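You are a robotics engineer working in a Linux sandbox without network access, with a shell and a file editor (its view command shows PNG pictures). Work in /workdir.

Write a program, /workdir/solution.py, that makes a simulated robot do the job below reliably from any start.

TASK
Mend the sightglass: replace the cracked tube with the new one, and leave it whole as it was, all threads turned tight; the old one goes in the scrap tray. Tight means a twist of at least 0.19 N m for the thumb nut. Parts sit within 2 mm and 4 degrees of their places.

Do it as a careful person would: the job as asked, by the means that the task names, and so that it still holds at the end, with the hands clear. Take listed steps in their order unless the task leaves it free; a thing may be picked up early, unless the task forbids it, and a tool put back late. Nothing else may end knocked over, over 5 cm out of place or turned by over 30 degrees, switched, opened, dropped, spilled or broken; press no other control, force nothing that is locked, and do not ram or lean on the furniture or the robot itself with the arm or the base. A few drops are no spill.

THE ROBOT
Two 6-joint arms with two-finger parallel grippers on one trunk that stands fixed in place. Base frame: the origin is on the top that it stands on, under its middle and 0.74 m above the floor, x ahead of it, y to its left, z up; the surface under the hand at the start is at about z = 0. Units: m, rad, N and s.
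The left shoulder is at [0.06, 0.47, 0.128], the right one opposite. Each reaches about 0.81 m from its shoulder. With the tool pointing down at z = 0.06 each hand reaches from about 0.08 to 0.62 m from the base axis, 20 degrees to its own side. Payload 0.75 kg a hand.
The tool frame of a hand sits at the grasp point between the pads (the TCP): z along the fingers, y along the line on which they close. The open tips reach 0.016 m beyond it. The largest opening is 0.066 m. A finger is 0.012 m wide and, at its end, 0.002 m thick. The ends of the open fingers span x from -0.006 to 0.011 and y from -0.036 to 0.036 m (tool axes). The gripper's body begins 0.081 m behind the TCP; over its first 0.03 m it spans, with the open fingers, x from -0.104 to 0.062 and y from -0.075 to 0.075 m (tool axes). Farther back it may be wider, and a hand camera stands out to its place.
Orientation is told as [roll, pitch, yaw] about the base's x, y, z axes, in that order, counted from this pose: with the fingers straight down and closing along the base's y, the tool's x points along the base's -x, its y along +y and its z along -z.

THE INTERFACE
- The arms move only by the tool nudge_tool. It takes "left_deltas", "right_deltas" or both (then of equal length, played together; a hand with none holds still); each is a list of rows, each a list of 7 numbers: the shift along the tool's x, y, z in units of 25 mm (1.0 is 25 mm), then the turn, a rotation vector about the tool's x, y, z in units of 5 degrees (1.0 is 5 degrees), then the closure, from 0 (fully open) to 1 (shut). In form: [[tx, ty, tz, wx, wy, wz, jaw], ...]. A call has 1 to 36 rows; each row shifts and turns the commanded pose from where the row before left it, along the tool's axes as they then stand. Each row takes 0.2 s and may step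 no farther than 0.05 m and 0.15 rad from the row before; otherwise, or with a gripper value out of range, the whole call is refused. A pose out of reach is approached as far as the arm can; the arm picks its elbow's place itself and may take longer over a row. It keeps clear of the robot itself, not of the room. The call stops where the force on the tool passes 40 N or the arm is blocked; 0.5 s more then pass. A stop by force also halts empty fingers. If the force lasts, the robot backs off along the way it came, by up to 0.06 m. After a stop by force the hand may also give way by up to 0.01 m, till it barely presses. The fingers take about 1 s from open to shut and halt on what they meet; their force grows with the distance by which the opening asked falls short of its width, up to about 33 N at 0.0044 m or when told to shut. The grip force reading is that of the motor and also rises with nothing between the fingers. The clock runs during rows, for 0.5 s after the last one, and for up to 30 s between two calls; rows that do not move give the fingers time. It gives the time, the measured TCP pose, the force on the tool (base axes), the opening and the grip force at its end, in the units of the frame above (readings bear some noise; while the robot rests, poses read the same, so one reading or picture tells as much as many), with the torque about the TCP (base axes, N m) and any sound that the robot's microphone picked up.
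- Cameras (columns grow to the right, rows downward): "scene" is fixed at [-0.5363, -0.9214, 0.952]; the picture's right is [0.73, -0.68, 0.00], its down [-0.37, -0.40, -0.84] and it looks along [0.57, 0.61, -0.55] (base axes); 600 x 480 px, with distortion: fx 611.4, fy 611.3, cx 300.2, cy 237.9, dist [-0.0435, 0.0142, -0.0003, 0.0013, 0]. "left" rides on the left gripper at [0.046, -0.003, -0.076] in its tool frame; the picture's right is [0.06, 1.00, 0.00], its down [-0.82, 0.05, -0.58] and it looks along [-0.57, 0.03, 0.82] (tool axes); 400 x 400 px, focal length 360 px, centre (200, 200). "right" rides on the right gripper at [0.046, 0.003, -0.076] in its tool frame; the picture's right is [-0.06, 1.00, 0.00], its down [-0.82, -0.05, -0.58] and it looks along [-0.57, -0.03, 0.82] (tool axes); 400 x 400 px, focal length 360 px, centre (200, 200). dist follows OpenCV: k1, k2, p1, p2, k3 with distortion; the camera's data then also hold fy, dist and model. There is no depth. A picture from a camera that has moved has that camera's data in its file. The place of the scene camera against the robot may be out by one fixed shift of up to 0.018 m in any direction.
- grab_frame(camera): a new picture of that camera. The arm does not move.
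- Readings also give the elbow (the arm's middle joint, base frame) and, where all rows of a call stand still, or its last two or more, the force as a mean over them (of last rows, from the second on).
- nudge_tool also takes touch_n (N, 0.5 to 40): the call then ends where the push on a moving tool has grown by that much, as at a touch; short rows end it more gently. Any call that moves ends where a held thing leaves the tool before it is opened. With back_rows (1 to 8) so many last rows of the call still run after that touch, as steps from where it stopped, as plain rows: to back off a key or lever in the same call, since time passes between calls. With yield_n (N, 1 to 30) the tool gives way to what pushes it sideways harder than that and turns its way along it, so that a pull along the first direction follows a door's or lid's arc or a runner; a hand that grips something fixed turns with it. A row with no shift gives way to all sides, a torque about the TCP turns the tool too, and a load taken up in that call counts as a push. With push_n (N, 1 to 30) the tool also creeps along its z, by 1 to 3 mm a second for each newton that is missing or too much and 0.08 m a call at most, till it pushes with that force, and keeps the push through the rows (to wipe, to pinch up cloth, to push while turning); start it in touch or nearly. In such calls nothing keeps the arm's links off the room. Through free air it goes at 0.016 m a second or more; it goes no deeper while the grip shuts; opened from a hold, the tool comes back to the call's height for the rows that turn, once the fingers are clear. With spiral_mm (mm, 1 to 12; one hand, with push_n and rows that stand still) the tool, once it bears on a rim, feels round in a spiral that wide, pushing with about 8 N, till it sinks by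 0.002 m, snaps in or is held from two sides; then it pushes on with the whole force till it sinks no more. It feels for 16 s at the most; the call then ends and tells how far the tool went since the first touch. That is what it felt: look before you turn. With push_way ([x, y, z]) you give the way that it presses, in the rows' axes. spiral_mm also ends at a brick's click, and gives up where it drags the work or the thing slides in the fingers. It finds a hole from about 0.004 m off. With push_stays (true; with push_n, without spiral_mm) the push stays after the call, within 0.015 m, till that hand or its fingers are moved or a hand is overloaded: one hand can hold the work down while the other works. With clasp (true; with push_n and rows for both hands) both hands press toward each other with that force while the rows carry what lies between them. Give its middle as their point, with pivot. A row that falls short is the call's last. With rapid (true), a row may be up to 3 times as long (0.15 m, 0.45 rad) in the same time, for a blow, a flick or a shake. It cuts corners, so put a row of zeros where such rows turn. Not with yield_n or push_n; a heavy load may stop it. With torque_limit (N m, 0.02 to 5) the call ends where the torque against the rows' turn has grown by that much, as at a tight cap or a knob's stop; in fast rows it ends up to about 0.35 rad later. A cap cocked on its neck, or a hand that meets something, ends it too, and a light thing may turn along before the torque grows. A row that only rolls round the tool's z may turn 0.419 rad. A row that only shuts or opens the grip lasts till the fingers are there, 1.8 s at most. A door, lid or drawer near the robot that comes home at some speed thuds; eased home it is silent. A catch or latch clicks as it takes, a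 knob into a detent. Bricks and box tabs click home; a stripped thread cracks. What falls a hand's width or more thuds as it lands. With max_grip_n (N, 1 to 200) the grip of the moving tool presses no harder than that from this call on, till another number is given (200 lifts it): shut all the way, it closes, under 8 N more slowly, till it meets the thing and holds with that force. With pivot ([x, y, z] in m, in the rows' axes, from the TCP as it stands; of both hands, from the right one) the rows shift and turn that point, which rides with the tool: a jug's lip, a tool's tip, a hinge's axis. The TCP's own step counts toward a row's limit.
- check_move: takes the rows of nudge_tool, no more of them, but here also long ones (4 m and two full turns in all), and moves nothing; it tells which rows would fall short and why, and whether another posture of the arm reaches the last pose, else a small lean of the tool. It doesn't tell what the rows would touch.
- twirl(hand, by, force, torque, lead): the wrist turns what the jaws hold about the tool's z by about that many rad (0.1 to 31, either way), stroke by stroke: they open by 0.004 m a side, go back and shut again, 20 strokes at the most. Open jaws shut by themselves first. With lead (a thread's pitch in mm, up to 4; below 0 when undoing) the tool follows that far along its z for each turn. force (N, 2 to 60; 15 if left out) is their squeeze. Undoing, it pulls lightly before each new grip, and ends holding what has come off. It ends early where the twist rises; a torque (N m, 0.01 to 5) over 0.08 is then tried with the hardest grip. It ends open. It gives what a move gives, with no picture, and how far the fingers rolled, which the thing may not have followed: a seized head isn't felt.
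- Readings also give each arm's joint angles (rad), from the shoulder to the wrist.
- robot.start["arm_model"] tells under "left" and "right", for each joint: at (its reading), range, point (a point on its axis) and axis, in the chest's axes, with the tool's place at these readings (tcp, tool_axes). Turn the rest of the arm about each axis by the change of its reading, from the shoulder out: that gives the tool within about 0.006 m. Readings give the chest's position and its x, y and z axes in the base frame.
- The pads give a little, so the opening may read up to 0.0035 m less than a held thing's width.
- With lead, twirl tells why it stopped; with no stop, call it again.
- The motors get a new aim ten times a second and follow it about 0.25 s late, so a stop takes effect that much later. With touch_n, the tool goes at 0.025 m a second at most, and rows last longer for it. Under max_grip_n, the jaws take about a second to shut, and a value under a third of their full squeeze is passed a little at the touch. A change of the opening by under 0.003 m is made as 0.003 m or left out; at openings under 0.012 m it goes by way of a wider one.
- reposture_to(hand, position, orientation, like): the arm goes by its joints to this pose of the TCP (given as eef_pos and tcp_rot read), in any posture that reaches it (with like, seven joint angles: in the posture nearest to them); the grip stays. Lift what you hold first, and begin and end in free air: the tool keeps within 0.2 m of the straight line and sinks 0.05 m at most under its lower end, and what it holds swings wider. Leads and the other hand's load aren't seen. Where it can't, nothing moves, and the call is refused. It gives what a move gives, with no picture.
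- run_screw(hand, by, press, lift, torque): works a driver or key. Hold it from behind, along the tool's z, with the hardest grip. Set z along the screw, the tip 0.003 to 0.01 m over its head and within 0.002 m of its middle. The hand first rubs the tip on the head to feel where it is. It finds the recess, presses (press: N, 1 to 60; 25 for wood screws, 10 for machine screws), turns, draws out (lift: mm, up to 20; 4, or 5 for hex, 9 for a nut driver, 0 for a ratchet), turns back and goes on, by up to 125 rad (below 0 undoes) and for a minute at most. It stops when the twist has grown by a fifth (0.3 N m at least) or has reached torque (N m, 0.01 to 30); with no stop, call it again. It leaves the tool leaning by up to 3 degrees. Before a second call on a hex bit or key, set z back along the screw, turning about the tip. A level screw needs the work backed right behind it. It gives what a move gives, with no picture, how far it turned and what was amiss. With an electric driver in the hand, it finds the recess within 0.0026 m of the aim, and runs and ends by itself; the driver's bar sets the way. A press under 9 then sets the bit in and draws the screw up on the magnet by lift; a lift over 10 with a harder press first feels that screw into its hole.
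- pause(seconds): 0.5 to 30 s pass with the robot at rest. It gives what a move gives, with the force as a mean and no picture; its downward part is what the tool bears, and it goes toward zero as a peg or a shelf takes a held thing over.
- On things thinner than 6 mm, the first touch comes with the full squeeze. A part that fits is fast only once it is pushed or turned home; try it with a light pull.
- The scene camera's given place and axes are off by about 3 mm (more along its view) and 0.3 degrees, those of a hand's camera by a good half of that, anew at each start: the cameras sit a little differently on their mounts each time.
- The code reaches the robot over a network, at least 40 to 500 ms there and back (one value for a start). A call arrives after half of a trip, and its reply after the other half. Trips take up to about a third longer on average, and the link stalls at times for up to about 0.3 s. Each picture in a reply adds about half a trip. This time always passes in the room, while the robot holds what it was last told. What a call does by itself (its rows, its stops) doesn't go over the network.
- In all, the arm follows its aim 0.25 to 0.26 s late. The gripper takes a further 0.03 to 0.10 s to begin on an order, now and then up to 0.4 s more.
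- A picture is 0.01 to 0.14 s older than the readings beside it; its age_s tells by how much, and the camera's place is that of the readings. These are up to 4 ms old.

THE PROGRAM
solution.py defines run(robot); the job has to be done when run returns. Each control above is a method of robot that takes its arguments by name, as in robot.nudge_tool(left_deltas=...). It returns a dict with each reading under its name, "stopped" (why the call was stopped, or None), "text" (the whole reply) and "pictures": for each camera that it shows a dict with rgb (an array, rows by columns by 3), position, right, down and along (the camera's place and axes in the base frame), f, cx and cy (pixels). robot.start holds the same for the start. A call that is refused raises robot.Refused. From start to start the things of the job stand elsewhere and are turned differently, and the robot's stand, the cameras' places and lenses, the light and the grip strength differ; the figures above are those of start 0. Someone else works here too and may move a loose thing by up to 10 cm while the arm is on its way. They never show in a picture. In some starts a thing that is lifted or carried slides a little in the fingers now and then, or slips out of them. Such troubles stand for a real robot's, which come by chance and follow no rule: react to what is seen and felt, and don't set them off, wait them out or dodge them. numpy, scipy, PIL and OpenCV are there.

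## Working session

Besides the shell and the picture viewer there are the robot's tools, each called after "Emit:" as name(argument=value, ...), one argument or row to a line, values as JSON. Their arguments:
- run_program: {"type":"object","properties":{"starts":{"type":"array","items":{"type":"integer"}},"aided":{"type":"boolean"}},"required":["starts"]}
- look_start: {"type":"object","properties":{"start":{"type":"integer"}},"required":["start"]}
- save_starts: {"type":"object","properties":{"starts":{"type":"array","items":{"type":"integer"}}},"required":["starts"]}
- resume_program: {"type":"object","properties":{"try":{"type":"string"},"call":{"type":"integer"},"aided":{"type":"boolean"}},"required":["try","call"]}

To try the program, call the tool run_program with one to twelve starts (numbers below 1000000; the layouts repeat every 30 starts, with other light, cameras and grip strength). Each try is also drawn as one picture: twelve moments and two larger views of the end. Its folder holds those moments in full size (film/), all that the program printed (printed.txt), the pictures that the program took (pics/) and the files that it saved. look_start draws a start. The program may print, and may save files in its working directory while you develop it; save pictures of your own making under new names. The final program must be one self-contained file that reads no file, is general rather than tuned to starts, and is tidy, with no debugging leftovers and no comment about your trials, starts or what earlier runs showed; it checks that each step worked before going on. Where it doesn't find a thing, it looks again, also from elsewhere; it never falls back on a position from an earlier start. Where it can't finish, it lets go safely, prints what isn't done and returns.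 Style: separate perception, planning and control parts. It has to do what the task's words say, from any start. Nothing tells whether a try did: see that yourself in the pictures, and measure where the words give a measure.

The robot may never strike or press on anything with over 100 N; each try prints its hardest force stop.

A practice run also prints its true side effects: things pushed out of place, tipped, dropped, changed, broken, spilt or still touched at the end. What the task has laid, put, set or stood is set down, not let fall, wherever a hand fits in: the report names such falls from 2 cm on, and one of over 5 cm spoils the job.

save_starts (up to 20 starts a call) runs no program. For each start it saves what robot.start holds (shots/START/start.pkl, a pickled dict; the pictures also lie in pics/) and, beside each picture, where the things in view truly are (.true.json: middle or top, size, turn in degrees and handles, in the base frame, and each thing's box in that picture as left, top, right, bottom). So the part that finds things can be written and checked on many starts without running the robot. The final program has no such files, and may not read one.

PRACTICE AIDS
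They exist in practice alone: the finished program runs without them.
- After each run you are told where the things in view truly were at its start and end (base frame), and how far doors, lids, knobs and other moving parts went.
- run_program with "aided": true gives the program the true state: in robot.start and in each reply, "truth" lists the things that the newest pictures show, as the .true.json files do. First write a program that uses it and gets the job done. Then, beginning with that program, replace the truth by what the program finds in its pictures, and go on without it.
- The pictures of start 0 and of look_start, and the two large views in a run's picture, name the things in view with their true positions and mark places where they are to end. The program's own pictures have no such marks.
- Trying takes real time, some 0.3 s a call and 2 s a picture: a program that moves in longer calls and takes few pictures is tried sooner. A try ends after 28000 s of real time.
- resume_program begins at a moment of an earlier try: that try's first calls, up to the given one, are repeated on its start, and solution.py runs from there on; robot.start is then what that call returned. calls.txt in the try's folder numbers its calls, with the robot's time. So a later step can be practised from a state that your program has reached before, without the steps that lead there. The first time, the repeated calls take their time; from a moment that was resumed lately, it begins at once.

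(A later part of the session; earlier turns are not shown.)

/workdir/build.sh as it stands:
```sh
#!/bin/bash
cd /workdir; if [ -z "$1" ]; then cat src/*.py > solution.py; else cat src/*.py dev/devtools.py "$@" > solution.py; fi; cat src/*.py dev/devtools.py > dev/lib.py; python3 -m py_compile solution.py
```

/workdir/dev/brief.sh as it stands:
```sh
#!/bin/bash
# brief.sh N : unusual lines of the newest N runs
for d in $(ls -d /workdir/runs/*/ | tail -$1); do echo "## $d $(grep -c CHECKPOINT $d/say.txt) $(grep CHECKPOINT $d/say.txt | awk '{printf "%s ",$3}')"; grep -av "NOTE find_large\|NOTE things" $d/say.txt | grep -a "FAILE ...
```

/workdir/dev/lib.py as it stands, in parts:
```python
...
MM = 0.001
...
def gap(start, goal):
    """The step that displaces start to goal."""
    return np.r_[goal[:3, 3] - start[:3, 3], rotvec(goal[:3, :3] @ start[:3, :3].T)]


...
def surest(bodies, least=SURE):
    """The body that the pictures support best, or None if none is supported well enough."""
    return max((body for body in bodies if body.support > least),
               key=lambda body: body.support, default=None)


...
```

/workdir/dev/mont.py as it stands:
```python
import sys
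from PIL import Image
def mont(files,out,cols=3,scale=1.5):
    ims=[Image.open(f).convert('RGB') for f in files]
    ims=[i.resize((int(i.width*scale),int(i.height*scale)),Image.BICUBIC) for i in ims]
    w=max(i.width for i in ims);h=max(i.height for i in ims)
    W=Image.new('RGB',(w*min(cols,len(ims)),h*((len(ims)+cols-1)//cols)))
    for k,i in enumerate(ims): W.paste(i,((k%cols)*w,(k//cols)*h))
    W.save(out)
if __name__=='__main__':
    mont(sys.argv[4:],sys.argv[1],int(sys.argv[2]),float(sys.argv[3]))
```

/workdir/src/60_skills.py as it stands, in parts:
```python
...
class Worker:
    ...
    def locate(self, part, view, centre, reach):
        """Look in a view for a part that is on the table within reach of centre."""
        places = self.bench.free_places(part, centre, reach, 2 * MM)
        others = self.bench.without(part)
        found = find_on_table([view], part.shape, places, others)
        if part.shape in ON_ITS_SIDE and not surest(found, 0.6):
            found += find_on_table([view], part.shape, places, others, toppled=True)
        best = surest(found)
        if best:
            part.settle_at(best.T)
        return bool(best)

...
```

```bash
cd /workdir; dev/brief.sh 12 150 5
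```

```text
## /workdir/runs/079_start207/ 12 19 46 211 247 284 351 384 442 487 683 851 914 
[34] locate ['new tube'] False t59 p [112.54 315.91 221.  ] yaw-60  w66.0 Fz2 Tz0.05 TRUE [0.288, 0.275] foot 0.0 tilt 0
[38] locate ['new tube'] False t67 p [113.16 198.82 221.19] yaw-60  w66.0 Fz-5 Tz-0.08 TRUE [0.288, 0.275] foot 0.0 tilt 0
[42] locate ['new tube'] False t74 p [ 30.6 326.  222.2] yaw-90  w66.0 Fz4 Tz0.02 TRUE [0.288, 0.275] foot 0.0 tilt 0
[46] NOTE seek new tube [150. 250.   0.] [287.88 270.09   0.2 ]
## /workdir/runs/079_start208/ 12 19 34 202 242 276 333 373 429 469 655 829 888 
[387] grasp ['upper seal'] False t650 p [253.82 353.08  74.72] yaw60  w22.1 Fz-7 Tz0.03 TRUE [0.307, 0.255] foot 0.0 tilt 180
[391] locate ['upper seal'] False t652 p [252.88 353.45 110.16] yaw60  w65.6 Fz-4 Tz0.00 
[395] NOTE seek upper seal [270.79 339.14  -0.42] [302.07 257.6    0.03]
## /workdir/runs/079_start209/ 12 19 34 193 237 273 332 375 408 450 619 779 839 
## /workdir/runs/079_start210/ 12 19 34 191 232 268 317 360 391 433 599 772 830 
[321] locate ['new tube'] False t594 p [262.94 252.5  146.65] yaw30  w66.0 Fz0 Tz0.04 TRUE [0.213, 0.322] foot 0.0 tilt 0
[325] NOTE seek new tube [264.49 253.79  -0.07] [207.99 321.98   0.14]
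## /workdir/runs/079_start211/ 12 19 34 214 249 284 344 384 419 467 694 906 968 
## /workdir/runs/079_start212/ 12 19 34 215 252 284 333 375 430 470 717 879 933 
[314]   hold cracked tube [-3.97  0.42 -0.41 -0.37 -3.02  0.01] NOTE slid
[607] grasp ['thumb nut'] False t985 p [279.45 451.62  87.18] yaw90  w35.9 Fz-7 Tz0.03 TRUE [0.361, 0.44] foot 0.0 tilt 0
[615] locate ['thumb nut'] False t992 p [342.98 460.59 106.41] yaw119  w65.9 Fz5 Tz-0.09 TRUE [0.361, 0.44] foot 0.0 tilt 0
[623] locate ['thumb nut'] False t1001 p [341.54 457.72 104.82] yaw119  w65.9 Fz4 Tz-0.11 TRUE [0.361, 0.44] foot 0.0 tilt 0
## /workdir/runs/079_start300/ 12 19 34 186 220 253 310 341 395 454 638 814 868 
## /workdir/runs/079_start301/ 12 19 34 201 239 271 325 363 397 441 613 778 839 
## /workdir/runs/079_start302/ 12 19 34 198 236 273 328 369 405 446 626 799 855 
[308]   hold cracked tube [-5.48  1.17 -0.87 -0.97 -4.03  0.03] NOTE slid
[833]   hold cracked tube [ 0.99 -0.12  9.1   0.02  2.03  0.  ] NOTE slid
## /workdir/runs/079_start303/ 12 19 34 208 244 276 328 360 390 435 602 768 828 
## /workdir/runs/079_start304/ 12 19 34 204 278 310 360 407 440 484 653 806 864 
[233] NOTE dropped top flange [189.54 289.36  18.49] [([0.194, 0.288, 0.017], 0)]
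[241] NOTE on glass False [189.54 289.36   0.  ] tilt 0.0
## /workdir/runs/079_start305/ 12 19 54 219 256 293 346 421 459 502 670 847 905 
[34] locate ['new tube'] False t63 p [112.1  317.85 218.97] yaw-60  w65.9 Fz-5 Tz-0.04 TRUE [0.015, 0.102] foot 0.0 tilt 0
[38] locate ['new tube'] False t72 p [112.19 199.01 218.41] yaw-60  w65.9 Fz-4 Tz-0.01 TRUE [0.015, 0.102] foot 0.0 tilt 0
[42] locate ['new tube'] False t79 p [ 30.65 327.66 219.22] yaw-90  w65.9 Fz3 Tz-0.04 TRUE [0.015, 0.102] foot 0.0 tilt 0
[46] locate ['new tube'] False t88 p [ 82.87 408.81 220.33] yaw-30  w65.9 Fz-1 Tz-0.06 TRUE [0.015, 0.102] foot 0.0 tilt 0
[50] locate ['new tube'] False t95 p [202.53 291.52 219.5 ] yaw-30  w65.9 Fz-4 Tz0.02 TRUE [0.015, 0.102] foot 0.0 tilt 0
```

```bash
cd /workdir && grep -a "^\[\(60[0-9]\|6[1-5][0-9]\)\]" runs/079_start212/say.txt | cut -c1-170 | head -60; echo; grep -a "^\[\(22[0-9]\|2[3-6][0-9]\)\]" runs/079_start304/say.txt | cut -c1-200 | head -30
```

```text
[604] descend  True t981 p [280.37 451.36  38.57] yaw90 miss [-0.43  0.33 -0.73 -0.06  0.17  0.11] w35.6 Fz4 Tz-0.04 
[607] grasp ['thumb nut'] False t985 p [279.45 451.62  87.18] yaw90  w35.9 Fz-7 Tz0.03 TRUE [0.361, 0.44] foot 0.0 tilt 0
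[611]   fit find_on_table b:0.58/39 body[ 0.03  0.65  0.16 -0.04  0.01 -0.  ]
[611]   fit find_on_table b:0.08/61 body[ 0.73  0.24  0.03 -0.   -0.   -0.  ]
[611]   fit find_on_table b:0.10/34 body[ 1.18 -0.68  0.    0.    0.    0.  ]
[611]   fit find_on_table b:0.31/34 body[-0.34 -1.22 -0.06 -0.   -0.   -3.89]
[611]   fit find_on_table b:0.35/38 body[-0.87 -0.14 -0.08  0.   -0.    0.58]
[611]   fit find_on_table b:0.19/67 body[-2.88 -3.37 -0.2   0.    0.    2.82]
[611] locate ['thumb nut'] True t987 p [278.62 449.94 107.86] yaw90  w65.9 Fz-5 Tz-0.02 TRUE [0.361, 0.44] foot 0.0 tilt 0
[615]   fit find_on_table b:0.47/46 body[-1.57  1.8   0.47  0.   -0.    0.  ]
[615]   fit find_on_table b:0.05/40 body[-2.49  0.15  0.   -0.   -0.01  0.  ]
[615]   fit find_on_table b:0.17/49 body[-0.3  -0.67 -0.01 -0.   -0.   -0.  ]
[615]   fit find_on_table b:0.11/80 body[ 0.58 -0.23 -0.03 -0.    0.    1.15]
[615]   fit find_on_table b:0.13/80 body[-4.97 -1.53  0.01 -0.   -0.    2.91]
[615]   fit find_on_table b:0.10/80 body[ 0.22 -0.3   0.01  0.    0.   -1.64]
[615] locate ['thumb nut'] False t992 p [342.98 460.59 106.41] yaw119  w65.9 Fz5 Tz-0.09 TRUE [0.361, 0.44] foot 0.0 tilt 0
[619]   fit find_on_table b:0.63/39 body[ 0.66  0.75  0.03 -0.01  0.01 -0.  ]
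[619]   fit find_on_table b:0.15/39 body[ 0.59  0.53  0.02 -0.    0.    0.  ]
[619]   fit find_on_table b:0.11/27 body[ 1.62 -1.63 -0.04  0.01  0.   -0.  ]
[619] locate ['thumb nut'] True t997 p [355.74 363.15 217.78] yaw90  w65.9 Fz-5 Tz0.00 TRUE [0.361, 0.44] foot 0.0 tilt 0
[619]  seek thumb nut [356.83 437.67   0.16] [355.49 436.42   0.03]
[623]   fit find_on_table b:0.48/45 body[-0.45  1.25  0.37  0.01  0.01  0.  ]
[623]   fit find_on_table b:0.06/54 body[ 0.07 -0.42  0.03  0.    0.    0.  ]
[623]   fit find_on_table b:0.05/43 body[ 0.05 -1.22  0.04  0.   -0.   -0.  ]
[623]   fit find_on_table b:0.17/80 body[-0.13  0.16  0.01  0.    0.    1.38]
[623]   fit find_on_table b:0.15/81 body[ 0.1  -0.34 -0.17 -0.    0.   -0.32]
[623]   fit find_on_table b:0.16/74 body[-0.82 -0.17 -0.01  0.    0.    0.34]
[623] locate ['thumb nut'] False t1001 p [341.54 457.72 104.82] yaw119  w65.9 Fz4 Tz-0.11 TRUE [0.361, 0.44] foot 0.0 tilt 0
[627]   fit find_on_table b:0.62/39 body[ 0.25  0.27  0.07 -0.01  0.01 -0.  ]
[627]   fit find_on_table b:0.20/36 body[ 1.03 -0.73  0.02  0.   -0.   -0.  ]
[627]   fit find_on_table b:0.08/31 body[ 1.69  0.86  0.02 -0.    0.   -0.  ]
[627] locate ['thumb nut'] True t1006 p [352.67 358.6  217.95] yaw90  w65.9 Fz-1 Tz0.02 TRUE [0.361, 0.44] foot 0.0 tilt 0
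[627]  seek thumb nut [355.49 436.42   0.03] [355.73 436.69   0.07]
[631]   fit find_on_table b:0.50/45 body[-0.58  0.9   0.43  0.01  0.    0.  ]
[631]   fit find_on_table b:0.09/52 body[ 0.01 -0.78  0.03  0.    0.01 -0.  ]
[631]   fit find_on_table b:0.09/48 body[-0.33 -0.09  0.04  0.   -0.    0.  ]
[631]   fit find_on_table b:0.17/80 body[ 0.14 -0.4  -0.04  0.01 -0.   -0.16]
[631]   fit find_on_table b:0.13/80 body[ 0.66  0.59 -0.07 -0.    0.   -0.37]
[631]   fit find_on_table b:0.09/80 body[-0.09  0.2  -0.   -0.    0.    0.73]
[631] locate ['thumb nut'] True t1010 p [343.26 458.62 106.79] yaw119  w65.9 Fz5 Tz-0.10 TRUE [0.361, 0.44] foot 0.0 tilt 0
[641] descend  True t1028 p [356.13 440.41  40.13] yaw120 miss [ 0.38  0.38  1.2   0.15 -0.18 -0.04] w35.9 Fz-5 Tz-0.12 
[642] grasp ['thumb nut'] True t1029 p [356.51 440.42  40.42] yaw120  w24.6 Fz0 Tz0.07 TRUE [0.362, 0.441] foot 0.0 tilt 0
[647]   fit find_hold b:0.68/55 body[ 0.24 -0.28 -0.38  0.03 -0.12  0.  ]
[647]   fit find_hold b:0.78/55 body[ 0.02 -0.2  -0.68 -0.03 -0.32  0.  ]
[647]   fit find_hold b:0.80/55 body[-1.85 -0.28  2.77 -0.06 -0.7  -0.  ]
[647]   fit find_hold b:0.77/55 body[ 1.88 -0.18 -3.29 -0.02 -0.18  0.  ]
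[647]   hold thumb nut [ 0.1  -0.28 -2.63 -0.06 -2.7   0.  ] 
[651] descend  True t1042 p [192.34 273.    68.81] yaw76 miss [ 1.76 -0.72 -0.52  0.13 -0.41  0.5 ] w24.6 Fz-2 Tz-0.04 TRUE [0.197, 0.271] foot 0.028 tilt 3
[656] descend  True t1049 p [190.77 273.8   41.72] yaw75 miss [ 0.19  0.09 -0.61  0.18 -0.11  0.37] w24.6 Fz-6 Tz0.13 TRUE [0.195, 0.272] foot 0.001 tilt 3
[657] press  True t1050 p [189.37 273.74  40.15] yaw75 miss [-1.2   0.03 24.82 -0.24  0.38 -0.02] w24.6 Fz14 Tz-0.06 TRUE [0.194, 0.272] foot -0.001 tilt 3

[224] draw_out  True t490 p [164.44 108.96 191.38] yaw0  w47.9 Fz-11 Tz0.00 TRUE [0.17, 0.11] foot 0.156 tilt 0
[228]   fit find_hold b:0.74/260 body[-0.65  0.12 -0.02 -0.18  0.01 -0.08]
[228]   fit find_hold b:0.74/260 body[ 0.35  0.12 -0.02 -0.18  0.01 -0.09]
[228]   fit find_hold b:0.74/261 body[ 2.27  0.12 -3.01 -0.17  1.98 -0.09]
[228]   fit find_hold b:0.74/260 body[-2.57  0.12  3.01 -0.18 -1.96 -0.08]
[228]   hold top flange [-0.65  0.12 -0.02 -0.18  0.01 -0.08] 
[232] descend  True t503 p [190.51 290.67  66.95] yaw-0 miss [ 0.43  0.71 -0.1  -0.15 -0.25 -0.31] w47.9 Fz1 Tz0.04 TRUE [0.195, 0.291] foot 0.031 tilt 0
[233] NOTE dropped top flange [189.54 289.36  18.49] [([0.194, 0.288, 0.017], 0)]
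[241]   fit find_on_glass b:0.24/560 body[ 1.31 -1.77  0.46 -7.13 -4.59  0.36]
[241]   fit find_on_glass b:0.14/614 body[ 0.19 -2.25  2.98  7.71  3.22  1.84]
[241]   fit find_on_glass b:0.19/623 body[ 1.08  1.6   2.18  0.47 -1.64  2.28]
[241] NOTE on glass False [189.54 289.36   0.  ] tilt 0.0
[245]   fit find_on_table b:0.85/214 body[-0.21 -0.74 -0.09  0.01 -0.04 -0.  ]
[245]   fit find_on_table b:0.85/214 body[ 0.02 -0.03 -0.06 -0.02 -0.02  0.96]
[245]   fit find_on_table b:0.18/173 body[ 0.99 -0.67 -0.09 -0.01 -0.    0.  ]
[245]   fit find_on_table b:0.19/171 body[-0.21 -0.17 -0.17 -0.01 -0.   -0.44]
[245]   fit find_on_table b:0.15/189 body[ 0.22  0.82  0.18  0.01 -0.04  0.  ]
[245]   fit find_on_table b:0.16/190 body[ 1.68 -1.23  0.26  0.01 -0.01 -3.1 ]
[245] locate ['top flange'] True t525 p [123.33 325.07 223.39] yaw-30  w65.5 Fz4 Tz0.03 TRUE [0.194, 0.288] foot 0.0 tilt 0
[245]  seek top flange [189.54 289.36   0.  ] [189.35 286.59  -0.15]
[249]   fit find_on_table b:0.84/229 body[ 0.06  0.06  0.23 -0.01 -0.07 -0.  ]
[249]   fit find_on_table b:0.86/229 body[ 0.01 -0.02  0.02 -0.04 -0.05 -0.93]
[249]   fit find_on_table b:0.15/239 body[ 0.42 -0.46  0.13  0.02 -0.03  0.  ]
[249]   fit find_on_table b:0.17/237 body[ 1.41 -1.3   1.16  0.02 -0.06 -3.15]
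[249]   fit find_on_table b:0.15/206 body[ 1.72 -1.02 -0.13  0.02  0.01  0.  ]
[249]   fit find_on_table b:0.15/227 body[ 0.22 -0.24 -0.43  0.01  0.01  1.15]
[249] locate ['top flange'] True t531 p [187.82 285.71 112.73] yaw-2  w65.5 Fz5 Tz-0.07 TRUE [0.194, 0.288] foot 0.0 tilt 0
[256] descend  True t545 p [189.71 286.58  36.42] yaw-1 miss [ 0.33 -0.05  0.17 -0.03  0.1  -0.17] w65.5 Fz-6 Tz-0.08 
[257] grasp ['top flange'] True t547 p [189.79 286.36  36.92] yaw-1  w48.3 Fz-3 Tz-0.03 TRUE [0.194, 0.287] foot 0.0 tilt 0
[262]   fit find_hold b:0.73/269 body[-0.03 -0.07 -0.22  0.21  0.14 -0.03]
```

```bash
cd /workdir && ls runs/079_start212/fits | grep -E "^06(11|15|19|31)" | head -30 | tr '\n' ' '; f=$(ls runs/079_start212/fits/0615* | head -1); g=$(ls runs/079_start212/fits/0619* | head -1);  h=$(ls runs/079_start212/fits/0611* | head -1); python3 dev/mont.py /tmp/m.png 3 1 $h $f $g; cat src/35_finding.py
```

```text
0611_116.jpg 0611_117.jpg 0611_118.jpg 0611_119.jpg 0611_120.jpg 0611_121.jpg 0615_122.jpg 0615_123.jpg 0615_124.jpg 0615_125.jpg 0615_126.jpg 0615_127.jpg 0619_128.jpg 0619_129.jpg 0619_130.jpg 0631_140.jpg 0631_141.jpg 0631_142.jpg 0631_143.jpg 0631_144.jpg 0631_145.jpg 

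# --------------------------------------------------------------------------------------
# Perception: searching pictures for things
# --------------------------------------------------------------------------------------

TABLE_CELLS = (61, 101)
TABLE = grid((0.15, 0.1, 0), (0.3, 0.5), 0.01)
SURE = 0.5
AMBER, RED, BLUE = (18, 48), (-20, 15), (200, 240)


def outline_scores(view, edges, bodies, places):
    """How well the edges agree with the bodies, when these are shifted to each place."""
    scores = np.zeros(len(places))
    tile = 0.3 * np.linalg.norm(places - view.T[:3, 3], axis=1).min()
    tiles = np.floor((places[:, :2] - places[:, :2].min(0)) / tile) @ (1, 1000)
    for key in np.unique(tiles):
        members = np.flatnonzero(tiles == key)
        middle = places[members].mean(0)
        if view.local(middle)[2] < 0.03:
            continue
        moved = [Body(body.shape, pose(middle) @ body.T) for body in bodies]
        outlines = [Outline(view, body, moved, spacing=7.0, clipped=False) for body in moved]
        points = np.concatenate([apply(o.body.T, o.own) for o in outlines])
        layers = np.concatenate([edges.layers(o.normals, o.contrast) for o in outlines])
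        rows, columns = view.index(points + (places[members] - middle)[:, None])
        scores[members] = (edges.maps[layers, rows, columns] * view.clear[rows, columns]).mean(1)
    return scores


def search(views, build, places, turns=(np.eye(3),), count=3, blur=1.5, apart=0.015):
    """The best few poses, from places and turns, for the bodies that build makes of a pose."""
    if not len(places):
        return []
    maps = [EdgeMap(view, blur) for view in views]
    scores = np.array([sum(outline_scores(view, edges, build(pose(axes=turn)), places)
                           for view, edges in zip(views, maps)) for turn in turns])
    best, found = scores.max(0), []
    for _ in range(count):
        k = best.argmax()
        found.append((best[k], pose(places[k], turns[scores[:, k].argmax()])))
        best[np.linalg.norm(places - places[k], axis=1) < apart] = -np.inf
    return found


def surest(bodies, least=SURE):
    """The body that the pictures support best, or None if none is supported well enough."""
    return max((body for body in bodies if body.support > least),
               key=lambda body: body.support, default=None)


def yaws(first, last, step):
    return [rot((0, 0, yaw * DEG)) for yaw in np.arange(first, last, step)]


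def coloured_places(view, hues, z, count=3, width=0.0):
    """Where the largest patches of a strong colour, and of some width, lie at height z."""
    hsv = cv2.cvtColor(cv2.GaussianBlur(view.rgb, (0, 0), 0.8), cv2.COLOR_RGB2HSV).astype(float)
    mask = ((2 * hsv[..., 0] - hues[0]) % 360 < hues[1] - hues[0]) & (hsv[..., 1] > 110)
    labels, _ = ndimage.label(ndimage.binary_closing(mask & (hsv[..., 2] > 35), iterations=2))
    sizes, places = np.bincount(labels.ravel(), minlength=2)[1:], []
    for k in np.argsort(-sizes)[:10]:
        if sizes[k] >= 8:
            place = view.on_plane(np.array(ndimage.center_of_mass(labels == k + 1))[::-1], z)
            across = np.sqrt(sizes[k]) * view.local(place)[2] / view.focal[0]
            if np.hypot(*place[:2]) < 0.8 and across > width:
                places.append(place * (1, 1, 0))
    return places[:count]


def bare_table(views, things, centre):
    """For each place of TABLE, how far round it some view shows nothing but plain table."""
    bare = np.zeros(len(TABLE), bool)
    for view in views:
        seen, at = in_sight(view, TABLE + (0, 0, MM), things), view.index(TABLE)
        sample = seen & (np.linalg.norm(TABLE - centre, axis=1) < 0.3)
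        if sample.sum() > 50:
            colour = cv2.GaussianBlur(view.tone, (0, 0), 1.0)[at]
            ratio = colour / np.median(colour[sample], axis=0)
            edge = np.sqrt((view.gx ** 2 + view.gy ** 2).mean(2))[at]
            plain = (abs(ratio.mean(1) - 1) < 0.15) & (np.ptp(ratio, axis=1) < 0.05) & (edge < 3)
            bare |= seen & plain
    bare = ndimage.median_filter(bare.reshape(TABLE_CELLS[::-1]), 3)
    return 0.01 * ndimage.distance_transform_edt(np.pad(bare, 1))[1:-1, 1:-1].ravel()


def in_sight(view, points, screens):
    seen = view.shows(points)
    for screen in screens:
        back = inverse(screen.T)
        seen &= ~screen.shape.hides(apply(back, points), apply(back, view.T[:3, 3]))
    return seen


def find_on_table(views, shape, places, screens, toppled=False):
    """Bodies of this shape that may stand, or lie toppled, at one of the places."""
    def build(T):
        return [Body(shape, T @ rest)]

    rest, turns = (ON_ITS_SIDE[shape], yaws(0, 360, 10)) if toppled else (np.eye(4), [np.eye(3)])
    middles = places + apply(rest, shape.hull()).mean(0)
    places = places[np.any([in_sight(view, middles, screens) for view in views], axis=0)]
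    found = []
    for _, T in search(views, build, places, turns, blur=1.2, apart=0.02):
        body = build(T)[0]
        body.spread = spread((3 * MM, 3 * MM, MM), (0.2 * DEG, 0.2 * DEG, 5 * DEG * toppled))
        fit(views, [body], 5.0 if toppled else 3.0, screens=screens)
        if shape is FLANGE:
            turns = [body.T[:3, :3] @ turn for turn in yaws(-60, 60, 2)]
            body.T = search(views, build, body.T[None, :3, 3], turns, count=1, blur=1.0)[0][1]
            body.spread[5] = 3 * DEG
            fit(views, [body], 2.0, screens=screens)
        whole = min(len(Outline(view, body, clipped=False).own) for view in views)
        if body.points > 0.55 * whole:
            found.append(body)
    return found


def find_on_glass(views, part, glass, rise):
    """A body where the part has fallen onto the glass, up to rise above its home; or None."""
    floor = glass.home(part)[2, 3]
    level = grid(at_height(glass.stand.T, floor)[:3, 3], 0.05, 2 * MM)
    places = np.concatenate([level + (0, 0, z) for z in np.linspace(0, rise, 4)])
    for twin in glass.seated:
        if twin.shape is part.shape:
            places = places[np.linalg.norm(places[:, :2] - twin.T[:2, 3], axis=1) > 0.022]
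    found = []
    for _, T in search(views, lambda T: [Body(part.shape, T)], places, [glass.stand.T[:3, :3]]):
        found.append(Body(part.shape, T, spread(3 * MM, (8 * DEG, 8 * DEG, 3 * DEG))))
        fit(views, found[-1:], 8.0, screens=glass.bodies())
    return surest([body for body in found if -4 * MM < body.T[2, 3] - floor < rise + 4 * MM], 0.55)


def glass_guesses(view):
    """Poses at which a view may show the sight glass, told by its amber tube."""
    places = [grid(place, 0.05, 0.004) for place in coloured_places(view, AMBER, 0.1)]
    places = np.concatenate([np.zeros((0, 3)), *places])
    return [T for _, T in search([view], lambda T: Glass(T).bodies(), places, yaws(0, 360, 5), 2)]


def find_large(views, shape, places, turns, screens, blur):
    """The surest body of this shape at one of the places and turns, or None."""
    found = []
    for _, T in search(views, lambda T: [Body(shape, T)], places, turns, 5, blur, apart=0.04):
        body = Body(shape, T, spread((0.01, 0.01, MM), (0, 0, 3 * DEG)))
        fit(views, [body], 8.0, screens=screens)
        found.append(Body(shape, upright(*body.T[:2, 3], 0, heading(body.T))))
        found[-1].support = body.support * min(1, body.points / 40)
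    return surest(found, 0.45)


def find_leaflet(views, screens):
    places = grid((0.45, 0.2, 0), (0.2, 0.4), 0.008)
    return find_large(views, LEAFLET, places, yaws(-150, -29, 3), screens, 3.0)


def find_tray(views, screens):
    places = [grid(place, 0.08, 0.004) for view in views
              for place in coloured_places(view, RED, 0.02, 1)]
    places = np.concatenate([np.zeros((0, 3)), *places])
    for screen in screens:
        if not isinstance(screen, Part):
            places = places[screen.shape.distance(apply(inverse(screen.T), places)) > 0.045]
    return find_large(views, TRAY, places, yaws(0, 180, 4), screens, 2.0)


def holds_amber(view, tray):
    """Whether the amber of the cracked tube shows within the tray."""
    return any(np.all(np.abs(apply(inverse(tray.T), place)[:2]) < (0.06, 0.045))
               for place in coloured_places(view, AMBER, 0.035, width=0.025))


def find_bell(views, screens):
    """The blue bell, which is no part of the job but is about the size of a seal; or None."""
    for view in views:
        for place in coloured_places(view, BLUE, 0.018, width=0.035):
            if in_sight(view, place[None] + (0, 0, 0.018), screens):
                return Body(BELL, pose(place))
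    return None


def find_hold(view, part):
    """How a part sits in the fingers, between which it may have slid."""
    def build(T):
        return [Body(part.shape, T @ pose(-PADS) @ part.hold)]

    places = grid(0, (0.006, 0.012), MM)[:, [0, 2, 1]] + PADS + (0, 0, 0.004)
    turns = [rot((0, angle * DEG, 0)) for angle in range(-4, 5, 2)]
    guesses = [build(T)[0] for _, T in search([view], build, places, turns, blur=2.0, apart=0.003)]
    unmoved = Body(part.shape, part.hold)
    for body in (unmoved, *guesses):
        slack = 1 if body is unmoved else 3
        body.spread = spread((slack * MM, MM, 0.8 * slack * MM),
                             (0.4 * DEG, 0.4 * slack * DEG, 3 * DEG * (part.shape is FLANGE)))
        fit([view], [body], 5.0)
    best = max(guesses, key=lambda body: body.support)
    return best.T if best.support > unmoved.support + 0.04 else unmoved.T


def seal_clings(view, tube):
    """Whether a dark ring stands out on either side of the tube's foot."""
    eye = apply(inverse(tube.T), view.T[:3, 3])
    for side in (-1, 1):
        arc = direction(np.arctan2(eye[1], eye[0]) + side * np.arange(76, 94, 2) * DEG)
        ring = min(view.shade(apply(tube.T, r * arc + (0, 0, z)))
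                   for r in (0.0235, 0.025) for z in (0.007, 0.001, -0.005))
        if ring < 0.5 * view.shade(apply(tube.T, 0.033 * arc)):
            return True
    return False


def seat_is_empty(view, seal, tube):
    """Whether light metal shows, past the lifted tube, where the black lower seal belongs."""
    eye = apply(inverse(seal.T), view.T[:3, 3])
    front = np.arctan2(eye[1], eye[0])
    arc, flanks = (direction(front + np.array(angles) * DEG)
                   for angles in (range(-44, 45, 4), (-100, -90, -80, 80, 90, 100)))
    rings = [apply(seal.T, r * arc + (0, 0, 0.003)) for r in (0.0205, 0.022, 0.0235)]
    rings = [ring[in_sight(view, ring, [tube])] for ring in rings]
    darkest = min((view.shade(ring) for ring in rings if len(ring) > 2), default=0)
    return darkest > 0.33 * view.shade(apply(seal.T, 0.042 * flanks))
```

View /tmp/m.png

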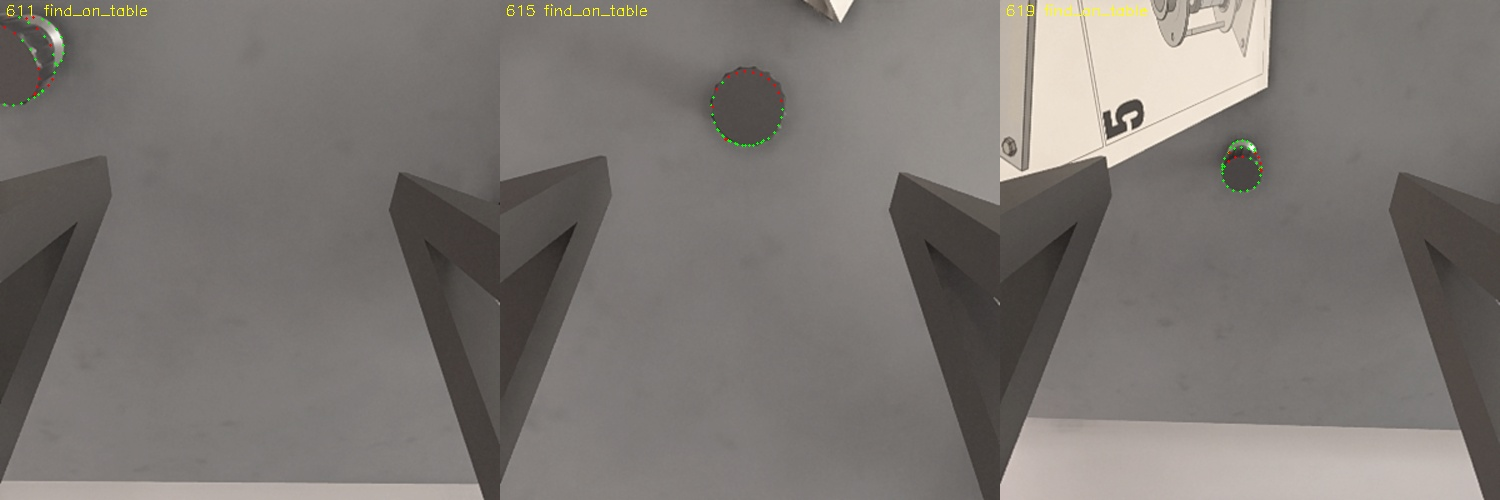

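```bash
cd /workdir && python3 - <<'E'
def sub(path,a,b):
    s=open(path).read(); assert s.count(a)==1,(path,a,s.count(a)); open(path,'w').write(s.replace(a,b))
sub('src/60_skills.py','''        best = surest(found)
        if best:
''','''        unmoved = [body for body in found if np.linalg.norm(gap(part.T, body.T)[:3]) < 6 * MM]
        best = surest(found) or surest(unmoved, 0.4)
        if best:
''')
E
echo 'def run(robot): drive(robot)' > /tmp/r.py; ./build.sh dev/trace.py /tmp/r.py
```

```text
(no output)
```

Emit:
run_program(
  starts=[306,307,308,309,310,311,312,313,314,315,316,317],
  aided=true,
)

```text
start 306: the program ran to its end; ended at 587 s after 302 calls; force stops 1, the hardest at 40 N; side effects: none; picture: runs/080_start306/film.png
truly, at the start (base frame, m): new tube middle [0.13, 0.277, 0.038], turned -169.0 degrees; top flange middle [0.12, 0.11, 0.152], turned -90.0 degrees; thumb nut middle [0.164, 0.11, 0.164], turned -90.0 degrees; thumb nut middle [0.098, 0.148, 0.164], turned -90.0 degrees; thumb nut middle [0.098, 0.072, 0.164], turned -90.0 degrees; cracked tube middle [0.12, 0.11, 0.099], turned -90.0 degrees; scrap tray top [0.013, -0.22, 0.004], turned -106.0 degrees; leaflet middle [0.433, 0.25, 0.133], turned -88.0 degrees
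truly, at the end (base frame, m):

start 307: the program ran to its end; ended at 1543 s after 870 calls; force stops 0; side effects: none; picture: runs/080_start307/film.png
truly, at the start (base frame, m): rubber seal middle [0.17, 0.11, 0.063], turned -90.0 degrees; new tube middle [0.082, 0.327, 0.038], turned -100.0 degrees; top flange middle [0.17, 0.11, 0.152], turned -90.0 degrees; thumb nut middle [0.214, 0.11, 0.164], turned -90.0 degrees; thumb nut middle [0.148, 0.148, 0.164], turned -90.0 degrees; thumb nut middle [0.148, 0.072, 0.164], turned -90.0 degrees; cracked tube middle [0.17, 0.11, 0.099], turned -90.0 degrees; scrap tray top [0.293, -0.226, 0.004], turned -91.0 degrees; leaflet middle [0.477, 0.177, 0.133], turned -80.0 degrees; scrap tray middle [0.293, -0.226, 0.02], turned -91.0 degrees
truly, at the end (base frame, m): rubber seal middle [0.17, 0.11, 0.063], turned -88.0 degrees; new tube middle [0.17, 0.11, 0.099], turned -145.0 degrees; rubber seal middle [0.17, 0.109, 0.134], turned -179.0 degrees; top flange middle [0.17, 0.109, 0.152], turned -90.0 degrees; thumb nut middle [0.214, 0.11, 0.164], turned -57.0 degrees; thumb nut middle [0.148, 0.148, 0.164], turned -19.0 degrees; thumb nut middle [0.148, 0.072, 0.164], turned -38.0 degrees; cracked tube middle [0.293, -0.229, 0.042], turned -105.0 degrees; scrap tray top [0.293, -0.226, 0.004], turned -91.0 degrees; scrap tray middle [0.293, -0.226, 0.02], turned -91.0 degrees; leaflet middle [0.477, 0.177, 0.133], turned -80.0 degrees

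start 308: the program ran to its end; ended at 1542 s after 900 calls; force stops 0; side effects: none; picture: runs/080_start308/film.png
truly, at the start (base frame, m): new tube middle [0.337, 0.201, 0.038], turned -148.0 degrees; top flange middle [0.17, 0.11, 0.152], turned -90.0 degrees; thumb nut middle [0.214, 0.11, 0.164], turned -90.0 degrees; thumb nut middle [0.148, 0.148, 0.164], turned -90.0 degrees; thumb nut middle [0.148, 0.072, 0.164], turned -90.0 degrees; cracked tube middle [0.17, 0.11, 0.099], turned -90.0 degrees; scrap tray top [0.267, -0.105, 0.004], turned -116.0 degrees; leaflet middle [0.509, 0.208, 0.133], turned -91.0 degrees
truly, at the end (base frame, m): new tube middle [0.169, 0.109, 0.099], turned -163.0 degrees; rubber seal middle [0.169, 0.109, 0.134], turned -90.0 degrees; top flange middle [0.17, 0.11, 0.152], turned -90.0 degrees; thumb nut middle [0.214, 0.11, 0.164], turned -62.0 degrees; thumb nut middle [0.148, 0.148, 0.164], turned -30.0 degrees; thumb nut middle [0.148, 0.072, 0.164], turned -64.0 degrees; cracked tube middle [0.268, -0.103, 0.042], turned -111.0 degrees

start 309: the program ran to its end; ended at 1594 s after 868 calls; force stops 0; side effects: none; picture: runs/080_start309/film.png
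truly, at the start (base frame, m): rubber seal middle [0.17, 0.11, 0.063], turned -90.0 degrees; new tube middle [0.264, 0.258, 0.038], turned 98.0 degrees; top flange middle [0.17, 0.11, 0.152], turned -90.0 degrees; thumb nut middle [0.214, 0.11, 0.164], turned -90.0 degrees; thumb nut middle [0.148, 0.148, 0.164], turned -90.0 degrees; thumb nut middle [0.148, 0.072, 0.164], turned -90.0 degrees; cracked tube middle [0.17, 0.11, 0.099], turned -90.0 degrees; leaflet middle [0.437, 0.353, 0.133], turned -95.0 degrees
truly, at the end (base frame, m): rubber seal middle [0.171, 0.111, 0.063], turned -89.0 degrees; new tube middle [0.17, 0.111, 0.099], turned 39.0 degrees; rubber seal middle [0.171, 0.11, 0.134], turned -105.0 degrees; top flange middle [0.171, 0.109, 0.152], turned -90.0 degrees; thumb nut middle [0.214, 0.11, 0.164], turned -86.0 degrees; thumb nut middle [0.148, 0.148, 0.164], turned -69.0 degrees; thumb nut middle [0.148, 0.072, 0.164], turned -35.0 degrees; cracked tube middle [0.296, -0.097, 0.042], turned -104.0 degrees; leaflet middle [0.437, 0.353, 0.133], turned -95.0 degrees

start 310: the program ran to its end; ended at 1531 s after 949 calls; force stops 0; side effects: none; picture: runs/080_start310/film.png
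truly, at the start (base frame, m): new tube middle [0.166, 0.231, 0.038], turned 153.0 degrees; top flange middle [0.17, 0.06, 0.152], turned -90.0 degrees; thumb nut middle [0.214, 0.06, 0.164], turned -90.0 degrees; thumb nut middle [0.148, 0.098, 0.164], turned -90.0 degrees; thumb nut middle [0.148, 0.022, 0.164], turned -90.0 degrees; cracked tube middle [0.17, 0.06, 0.099], turned -90.0 degrees; scrap tray top [0.083, -0.248, 0.004], turned -77.0 degrees; leaflet middle [0.398, 0.253, 0.133], turned -95.0 degrees; scrap tray middle [0.083, -0.248, 0.02], turned -77.0 degrees
truly, at the end (base frame, m): new tube middle [0.17, 0.06, 0.099], turned 167.0 degrees; rubber seal middle [0.17, 0.06, 0.135], turned -90.0 degrees; top flange middle [0.17, 0.059, 0.153], turned -90.0 degrees; thumb nut middle [0.214, 0.06, 0.164], turned 133.0 degrees; thumb nut middle [0.148, 0.098, 0.164], turned 146.0 degrees; thumb nut middle [0.148, 0.022, 0.164], turned -118.0 degrees; cracked tube middle [0.081, -0.252, 0.042], turned -118.0 degrees; scrap tray top [0.083, -0.248, 0.004], turned -77.0 degrees; leaflet middle [0.398, 0.253, 0.133], turned -95.0 degrees; scrap tray middle [0.083, -0.248, 0.02], turned -77.0 degrees

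start 311: the program ran to its end; ended at 1523 s after 936 calls; force stops 0; side effects: none; picture: runs/080_start311/film.png
truly, at the start (base frame, m): new tube middle [0.122, 0.29, 0.038], turned 110.0 degrees; top flange middle [0.17, 0.11, 0.152], turned -90.0 degrees; thumb nut middle [0.214, 0.11, 0.164], turned -90.0 degrees; thumb nut middle [0.148, 0.148, 0.164], turned -90.0 degrees; thumb nut middle [0.148, 0.072, 0.164], turned -90.0 degrees; cracked tube middle [0.17, 0.11, 0.099], turned -90.0 degrees; scrap tray top [0.247, -0.11, 0.004], turned -72.0 degrees; leaflet middle [0.494, 0.353, 0.133], turned -96.0 degrees
truly, at the end (base frame, m): rubber seal middle [0.17, 0.11, 0.064], turned -90.0 degrees; new tube middle [0.17, 0.109, 0.099], turned 108.0 degrees; rubber seal middle [0.17, 0.109, 0.135], turned 148.0 degrees; top flange middle [0.17, 0.109, 0.153], turned -90.0 degrees; thumb nut middle [0.214, 0.11, 0.164], turned 159.0 degrees; thumb nut middle [0.148, 0.148, 0.164], turned 163.0 degrees; thumb nut middle [0.148, 0.072, 0.164], turned -107.0 degrees; cracked tube middle [0.247, -0.11, 0.042], turned -120.0 degrees; leaflet middle [0.494, 0.353, 0.133], turned -96.0 degrees

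start 312: the program ran to its end; ended at 1491 s after 821 calls; force stops 0; side effects: none; picture: runs/080_start312/film.png
truly, at the start (base frame, m): new tube middle [0.177, 0.243, 0.038], turned 141.0 degrees; top flange middle [0.17, 0.11, 0.152], turned -90.0 degrees; thumb nut middle [0.214, 0.11, 0.164], turned -90.0 degrees; thumb nut middle [0.148, 0.148, 0.164], turned -90.0 degrees; thumb nut middle [0.148, 0.072, 0.164], turned -90.0 degrees; cracked tube middle [0.17, 0.11, 0.099], turned -90.0 degrees; scrap tray top [0.325, -0.191, 0.004], turned -52.0 degrees; leaflet middle [0.402, 0.268, 0.133], turned -82.0 degrees; scrap tray middle [0.325, -0.191, 0.02], turned -52.0 degrees
truly, at the end (base frame, m): rubber seal middle [0.17, 0.109, 0.063], turned -91.0 degrees; new tube middle [0.171, 0.109, 0.099], turned 81.0 degrees; top flange middle [0.17, 0.109, 0.153], turned -90.0 degrees; thumb nut middle [0.214, 0.11, 0.164], turned 101.0 degrees; thumb nut middle [0.148, 0.148, 0.164], turned 144.0 degrees; thumb nut middle [0.148, 0.072, 0.164], turned 99.0 degrees; cracked tube middle [0.325, -0.192, 0.042], turned -135.0 degrees; leaflet middle [0.402, 0.268, 0.133], turned -82.0 degrees; scrap tray middle [0.325, -0.191, 0.02], turned -52.0 degrees

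start 313: the program ran to its end; ended at 1369 s after 848 calls; force stops 0; side effects: none; picture: runs/080_start313/film.png
truly, at the start (base frame, m): top flange middle [0.17, 0.11, 0.152], turned -90.0 degrees; thumb nut middle [0.214, 0.11, 0.164], turned -90.0 degrees; thumb nut middle [0.148, 0.148, 0.164], turned -90.0 degrees; thumb nut middle [0.148, 0.072, 0.164], turned -90.0 degrees; cracked tube middle [0.17, 0.11, 0.099], turned -90.0 degrees; leaflet middle [0.374, 0.402, 0.133], turned -96.0 degrees; scrap tray middle [0.212, -0.172, 0.02], turned -71.0 degrees
truly, at the end (base frame, m): rubber seal middle [0.17, 0.11, 0.063], turned -91.0 degrees; new tube middle [0.171, 0.11, 0.099], turned 179.0 degrees; rubber seal middle [0.171, 0.11, 0.134], turned -122.0 degrees; top flange middle [0.17, 0.11, 0.152], turned -90.0 degrees; thumb nut middle [0.214, 0.11, 0.164], turned -37.0 degrees; thumb nut middle [0.148, 0.148, 0.164], turned -121.0 degrees; thumb nut middle [0.148, 0.072, 0.164], turned -84.0 degrees; cracked tube middle [0.211, -0.173, 0.042], turned -118.0 degrees; leaflet middle [0.374, 0.402, 0.133], turned -96.0 degrees; scrap tray middle [0.212, -0.172, 0.02], turned -71.0 degrees

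start 314: the program ran to its end; ended at 637 s after 396 calls; force stops 0; side effects: none; picture: runs/080_start314/film.png
truly, at the start (base frame, m): new tube middle [0.132, 0.231, 0.038], turned -91.0 degrees; top flange middle [0.17, 0.11, 0.152], turned -90.0 degrees; thumb nut middle [0.214, 0.11, 0.164], turned -90.0 degrees; thumb nut middle [0.148, 0.148, 0.164], turned -90.0 degrees; thumb nut middle [0.148, 0.072, 0.164], turned -90.0 degrees; cracked tube middle [0.17, 0.11, 0.099], turned -90.0 degrees; scrap tray top [0.3, -0.199, 0.004], turned -69.0 degrees; leaflet middle [0.435, 0.189, 0.133], turned -83.0 degrees; scrap tray middle [0.3, -0.199, 0.02], turned -69.0 degrees
truly, at the end (base frame, m): rubber seal middle [0.169, 0.111, 0.063], turned -91.0 degrees; new tube middle [0.132, 0.231, 0.038], turned -91.0 degrees; rubber seal middle [0.208, 0.294, 0.006], turned -61.0 degrees; top flange middle [-0.004, 0.226, 0.017], turned -106.0 degrees; thumb nut middle [0.281, 0.466, 0.018], turned 60.0 degrees; cracked tube middle [0.255, -0.036, 0.038], turned -92.0 degrees; scrap tray top [0.3, -0.199, 0.004], turned -69.0 degrees; can bell middle [-0.1, 0.09, 0.015], turned -77.0 degrees; leaflet middle [0.435, 0.189, 0.133], turned -83.0 degrees; scrap tray middle [0.3, -0.199, 0.02], turned -69.0 degrees

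start 315: the program ran to its end; ended at 1662 s after 857 calls; force stops 0; side effects: none; picture: runs/080_start315/film.png
truly, at the start (base frame, m): new tube middle [0.248, 0.438, 0.038], turned 176.0 degrees; top flange middle [0.17, 0.11, 0.152], turned -90.0 degrees; thumb nut middle [0.214, 0.11, 0.164], turned -90.0 degrees; thumb nut middle [0.148, 0.072, 0.164], turned -90.0 degrees; cracked tube middle [0.17, 0.11, 0.099], turned -90.0 degrees; scrap tray top [0.086, -0.194, 0.004], turned -64.0 degrees; leaflet middle [0.437, 0.276, 0.133], turned -108.0 degrees
truly, at the end (base frame, m): new tube middle [0.169, 0.109, 0.099], turned 114.0 degrees; rubber seal middle [0.168, 0.11, 0.134], turned -91.0 degrees; top flange middle [0.169, 0.11, 0.152], turned -90.0 degrees; thumb nut middle [0.214, 0.11, 0.164], turned -68.0 degrees; thumb nut middle [0.148, 0.148, 0.164], turned -7.0 degrees; thumb nut middle [0.148, 0.072, 0.164], turned -18.0 degrees; cracked tube middle [0.085, -0.194, 0.042], turned -72.0 degrees; scrap tray top [0.086, -0.194, 0.004], turned -64.0 degrees; leaflet middle [0.437, 0.276, 0.133], turned -108.0 degrees

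start 316: the program ran to its end; ended at 1419 s after 885 calls; force stops 0; side effects: none; picture: runs/080_start316/film.png
truly, at the start (base frame, m): rubber seal middle [0.17, 0.01, 0.063], turned -90.0 degrees; new tube middle [0.324, 0.223, 0.038], turned -162.0 degrees; top flange middle [0.17, 0.01, 0.152], turned -90.0 degrees; thumb nut middle [0.214, 0.01, 0.164], turned -90.0 degrees; thumb nut middle [0.148, 0.048, 0.164], turned -90.0 degrees; thumb nut middle [0.148, -0.028, 0.164], turned -90.0 degrees; cracked tube middle [0.17, 0.01, 0.099], turned -90.0 degrees; scrap tray top [0.135, -0.196, 0.004], turned -61.0 degrees; scrap tray middle [0.135, -0.196, 0.02], turned -61.0 degrees; leaflet middle [0.478, 0.268, 0.133], turned -88.0 degrees
truly, at the end (base frame, m): rubber seal middle [0.169, 0.01, 0.063], turned -88.0 degrees; new tube middle [0.169, 0.01, 0.099], turned -162.0 degrees; rubber seal middle [0.17, 0.01, 0.134], turned -117.0 degrees; top flange middle [0.17, 0.009, 0.152], turned -90.0 degrees; thumb nut middle [0.214, 0.01, 0.164], turned -67.0 degrees; thumb nut middle [0.148, 0.048, 0.164], turned -74.0 degrees; thumb nut middle [0.148, -0.028, 0.164], turned -174.0 degrees; cracked tube middle [0.133, -0.197, 0.042], turned -89.0 degrees; scrap tray top [0.135, -0.196, 0.004], turned -61.0 degrees; leaflet middle [0.478, 0.268, 0.133], turned -88.0 degrees; scrap tray middle [0.135, -0.196, 0.02], turned -61.0 degrees

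start 317: the program ran to its end; ended at 1588 s after 946 calls; force stops 1, the hardest at 50 N; side effects: none; picture: runs/080_start317/film.png
truly, at the start (base frame, m): rubber seal middle [0.17, 0.11, 0.063], turned -90.0 degrees; new tube middle [0.189, 0.287, 0.038], turned -165.0 degrees; top flange middle [0.17, 0.11, 0.152], turned -90.0 degrees; thumb nut middle [0.214, 0.11, 0.164], turned -90.0 degrees; thumb nut middle [0.148, 0.148, 0.164], turned -90.0 degrees; thumb nut middle [0.148, 0.072, 0.164], turned -90.0 degrees; cracked tube middle [0.17, 0.11, 0.099], turned -90.0 degrees; leaflet middle [0.365, 0.287, 0.133], turned -84.0 degrees
truly, at the end (base frame, m): rubber seal middle [0.17, 0.11, 0.063], turned -90.0 degrees; new tube middle [0.17, 0.111, 0.099], turned 179.0 degrees; rubber seal middle [0.169, 0.11, 0.134], turned -122.0 degrees; top flange middle [0.17, 0.109, 0.152], turned -90.0 degrees; thumb nut middle [0.214, 0.11, 0.164], turned -51.0 degrees; thumb nut middle [0.148, 0.148, 0.164], turned -62.0 degrees; thumb nut middle [0.148, 0.072, 0.164], turned -9.0 degrees; cracked tube middle [0.322, -0.086, 0.042], turned -103.0 degrees; leaflet middle [0.365, 0.287, 0.133], turned -84.0 degrees
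```

```bash
cd /workdir; dev/brief.sh 12 150 4
```

```text
## /workdir/runs/080_start306/ 5 19 34 222 263 299 
[302]   !! stopped in row 20 (left hand): the force on the tool passed its limit at 40 N (the readings are from after the stop); the commanded pose is
[302] FAILED Unreachable('the left hand finds no way') travel:1478 < grip_in_glass:1668 < take_tube_out:1705 < fetch:1995 < transfer:2001 < park:2029 
## /workdir/runs/080_start307/ 12 19 34 215 254 286 344 386 419 459 638 809 870 
[843]   hold cracked tube [ 0.03 -0.04  9.04  0.08  0.56  0.  ] NOTE slid
## /workdir/runs/080_start308/ 12 19 34 208 245 282 339 381 416 462 650 840 900 
## /workdir/runs/080_start309/ 12 19 34 185 224 254 313 350 403 449 640 808 868 
[571] grasp ['thumb nut'] False t1090 p [280.5  510.1   89.86] yaw105  w35.9 Fz-7 Tz-0.02 TRUE [0.303, 0.449] foot 0.0 tilt 0
[575] locate ['thumb nut'] False t1093 p [279.92 508.93 111.82] yaw105  w65.9 Fz-5 Tz0.06 TRUE [0.303, 0.449] foot 0.0 tilt 0
[579] NOTE seek thumb nut [280.14 510.06  -0.34] [300.44 455.4   -0.1 ]
## /workdir/runs/080_start310/ 12 19 34 193 228 261 320 360 395 439 674 894 949 
## /workdir/runs/080_start311/ 12 19 34 192 228 264 318 360 396 439 651 875 936 
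## /workdir/runs/080_start312/ 12 19 34 207 245 282 335 370 410 454 656 757 821 
## /workdir/runs/080_start313/ 12 25 40 220 261 293 346 384 418 461 629 792 848 
## /workdir/runs/080_start314/ 6 19 34 208 247 281 332 
[336] locate ['new tube'] False t560 p [144.73 258.91 145.29] yaw60  w65.8 Fz3 Tz-0.10 TRUE [0.132, 0.231] foot 0.0 tilt 0
[344] locate ['new tube'] False t571 p [143.75 257.26 142.63] yaw60  w65.8 Fz6 Tz-0.10 TRUE [0.132, 0.231] foot 0.0 tilt 0
[352] locate ['new tube'] False t581 p [146.17 258.31 141.42] yaw59  w65.8 Fz5 Tz-0.10 TRUE [0.132, 0.231] foot 0.0 tilt 0
[360] locate ['new tube'] False t591 p [145.9  258.23 140.65] yaw60  w65.8 Fz6 Tz-0.06 TRUE [0.132, 0.231] foot 0.0 tilt 0
## /workdir/runs/080_start315/ 12 19 34 209 244 283 338 370 402 441 631 792 857 
[316]   hold cracked tube [-1.64 -0.49  4.73  0.5  -0.35 -0.  ] NOTE slid
## /workdir/runs/080_start316/ 12 21 52 221 260 295 350 381 421 464 653 828 885 
[36] locate ['new tube'] False t65 p [110.94 317.83 219.66] yaw-60  w66.0 Fz0 Tz0.02 TRUE [0.324, 0.223] foot 0.0 tilt 0
[40] locate ['new tube'] False t72 p [110.28 198.61 219.83] yaw-60  w66.0 Fz-1 Tz0.05 TRUE [0.324, 0.223] foot 0.0 tilt 0
[44] locate ['new tube'] False t80 p [ 29.83 326.4  220.93] yaw-90  w66.0 Fz4 Tz0.01 TRUE [0.324, 0.223] foot 0.0 tilt 0
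[48] locate ['new tube'] False t88 p [ 83.42 408.9  221.  ] yaw-31  w66.0 Fz1 Tz-0.06 TRUE [0.324, 0.223] foot 0.0 tilt 0
## /workdir/runs/080_start317/ 12 19 34 202 238 273 330 370 428 475 724 888 946 
[30]   large True (np.float64(0.51), array([ 0.32, -0.09]), 105) NOTE weak
[561] grasp ['thumb nut'] False t962 p [130.88 250.41  87.36] yaw15  w36.0 Fz-7 Tz0.03 TRUE [0.076, 0.196] foot 0.0 tilt 0
[565] locate ['thumb nut'] False t964 p [130.73 252.17 107.79] yaw15  w66.0 Fz-5 Tz-0.03 TRUE [0.076, 0.196] foot 0.0 tilt 0
[569] NOTE seek thumb nut [131.65 250.99   0.54] [ 76.23 192.31   0.21]
```

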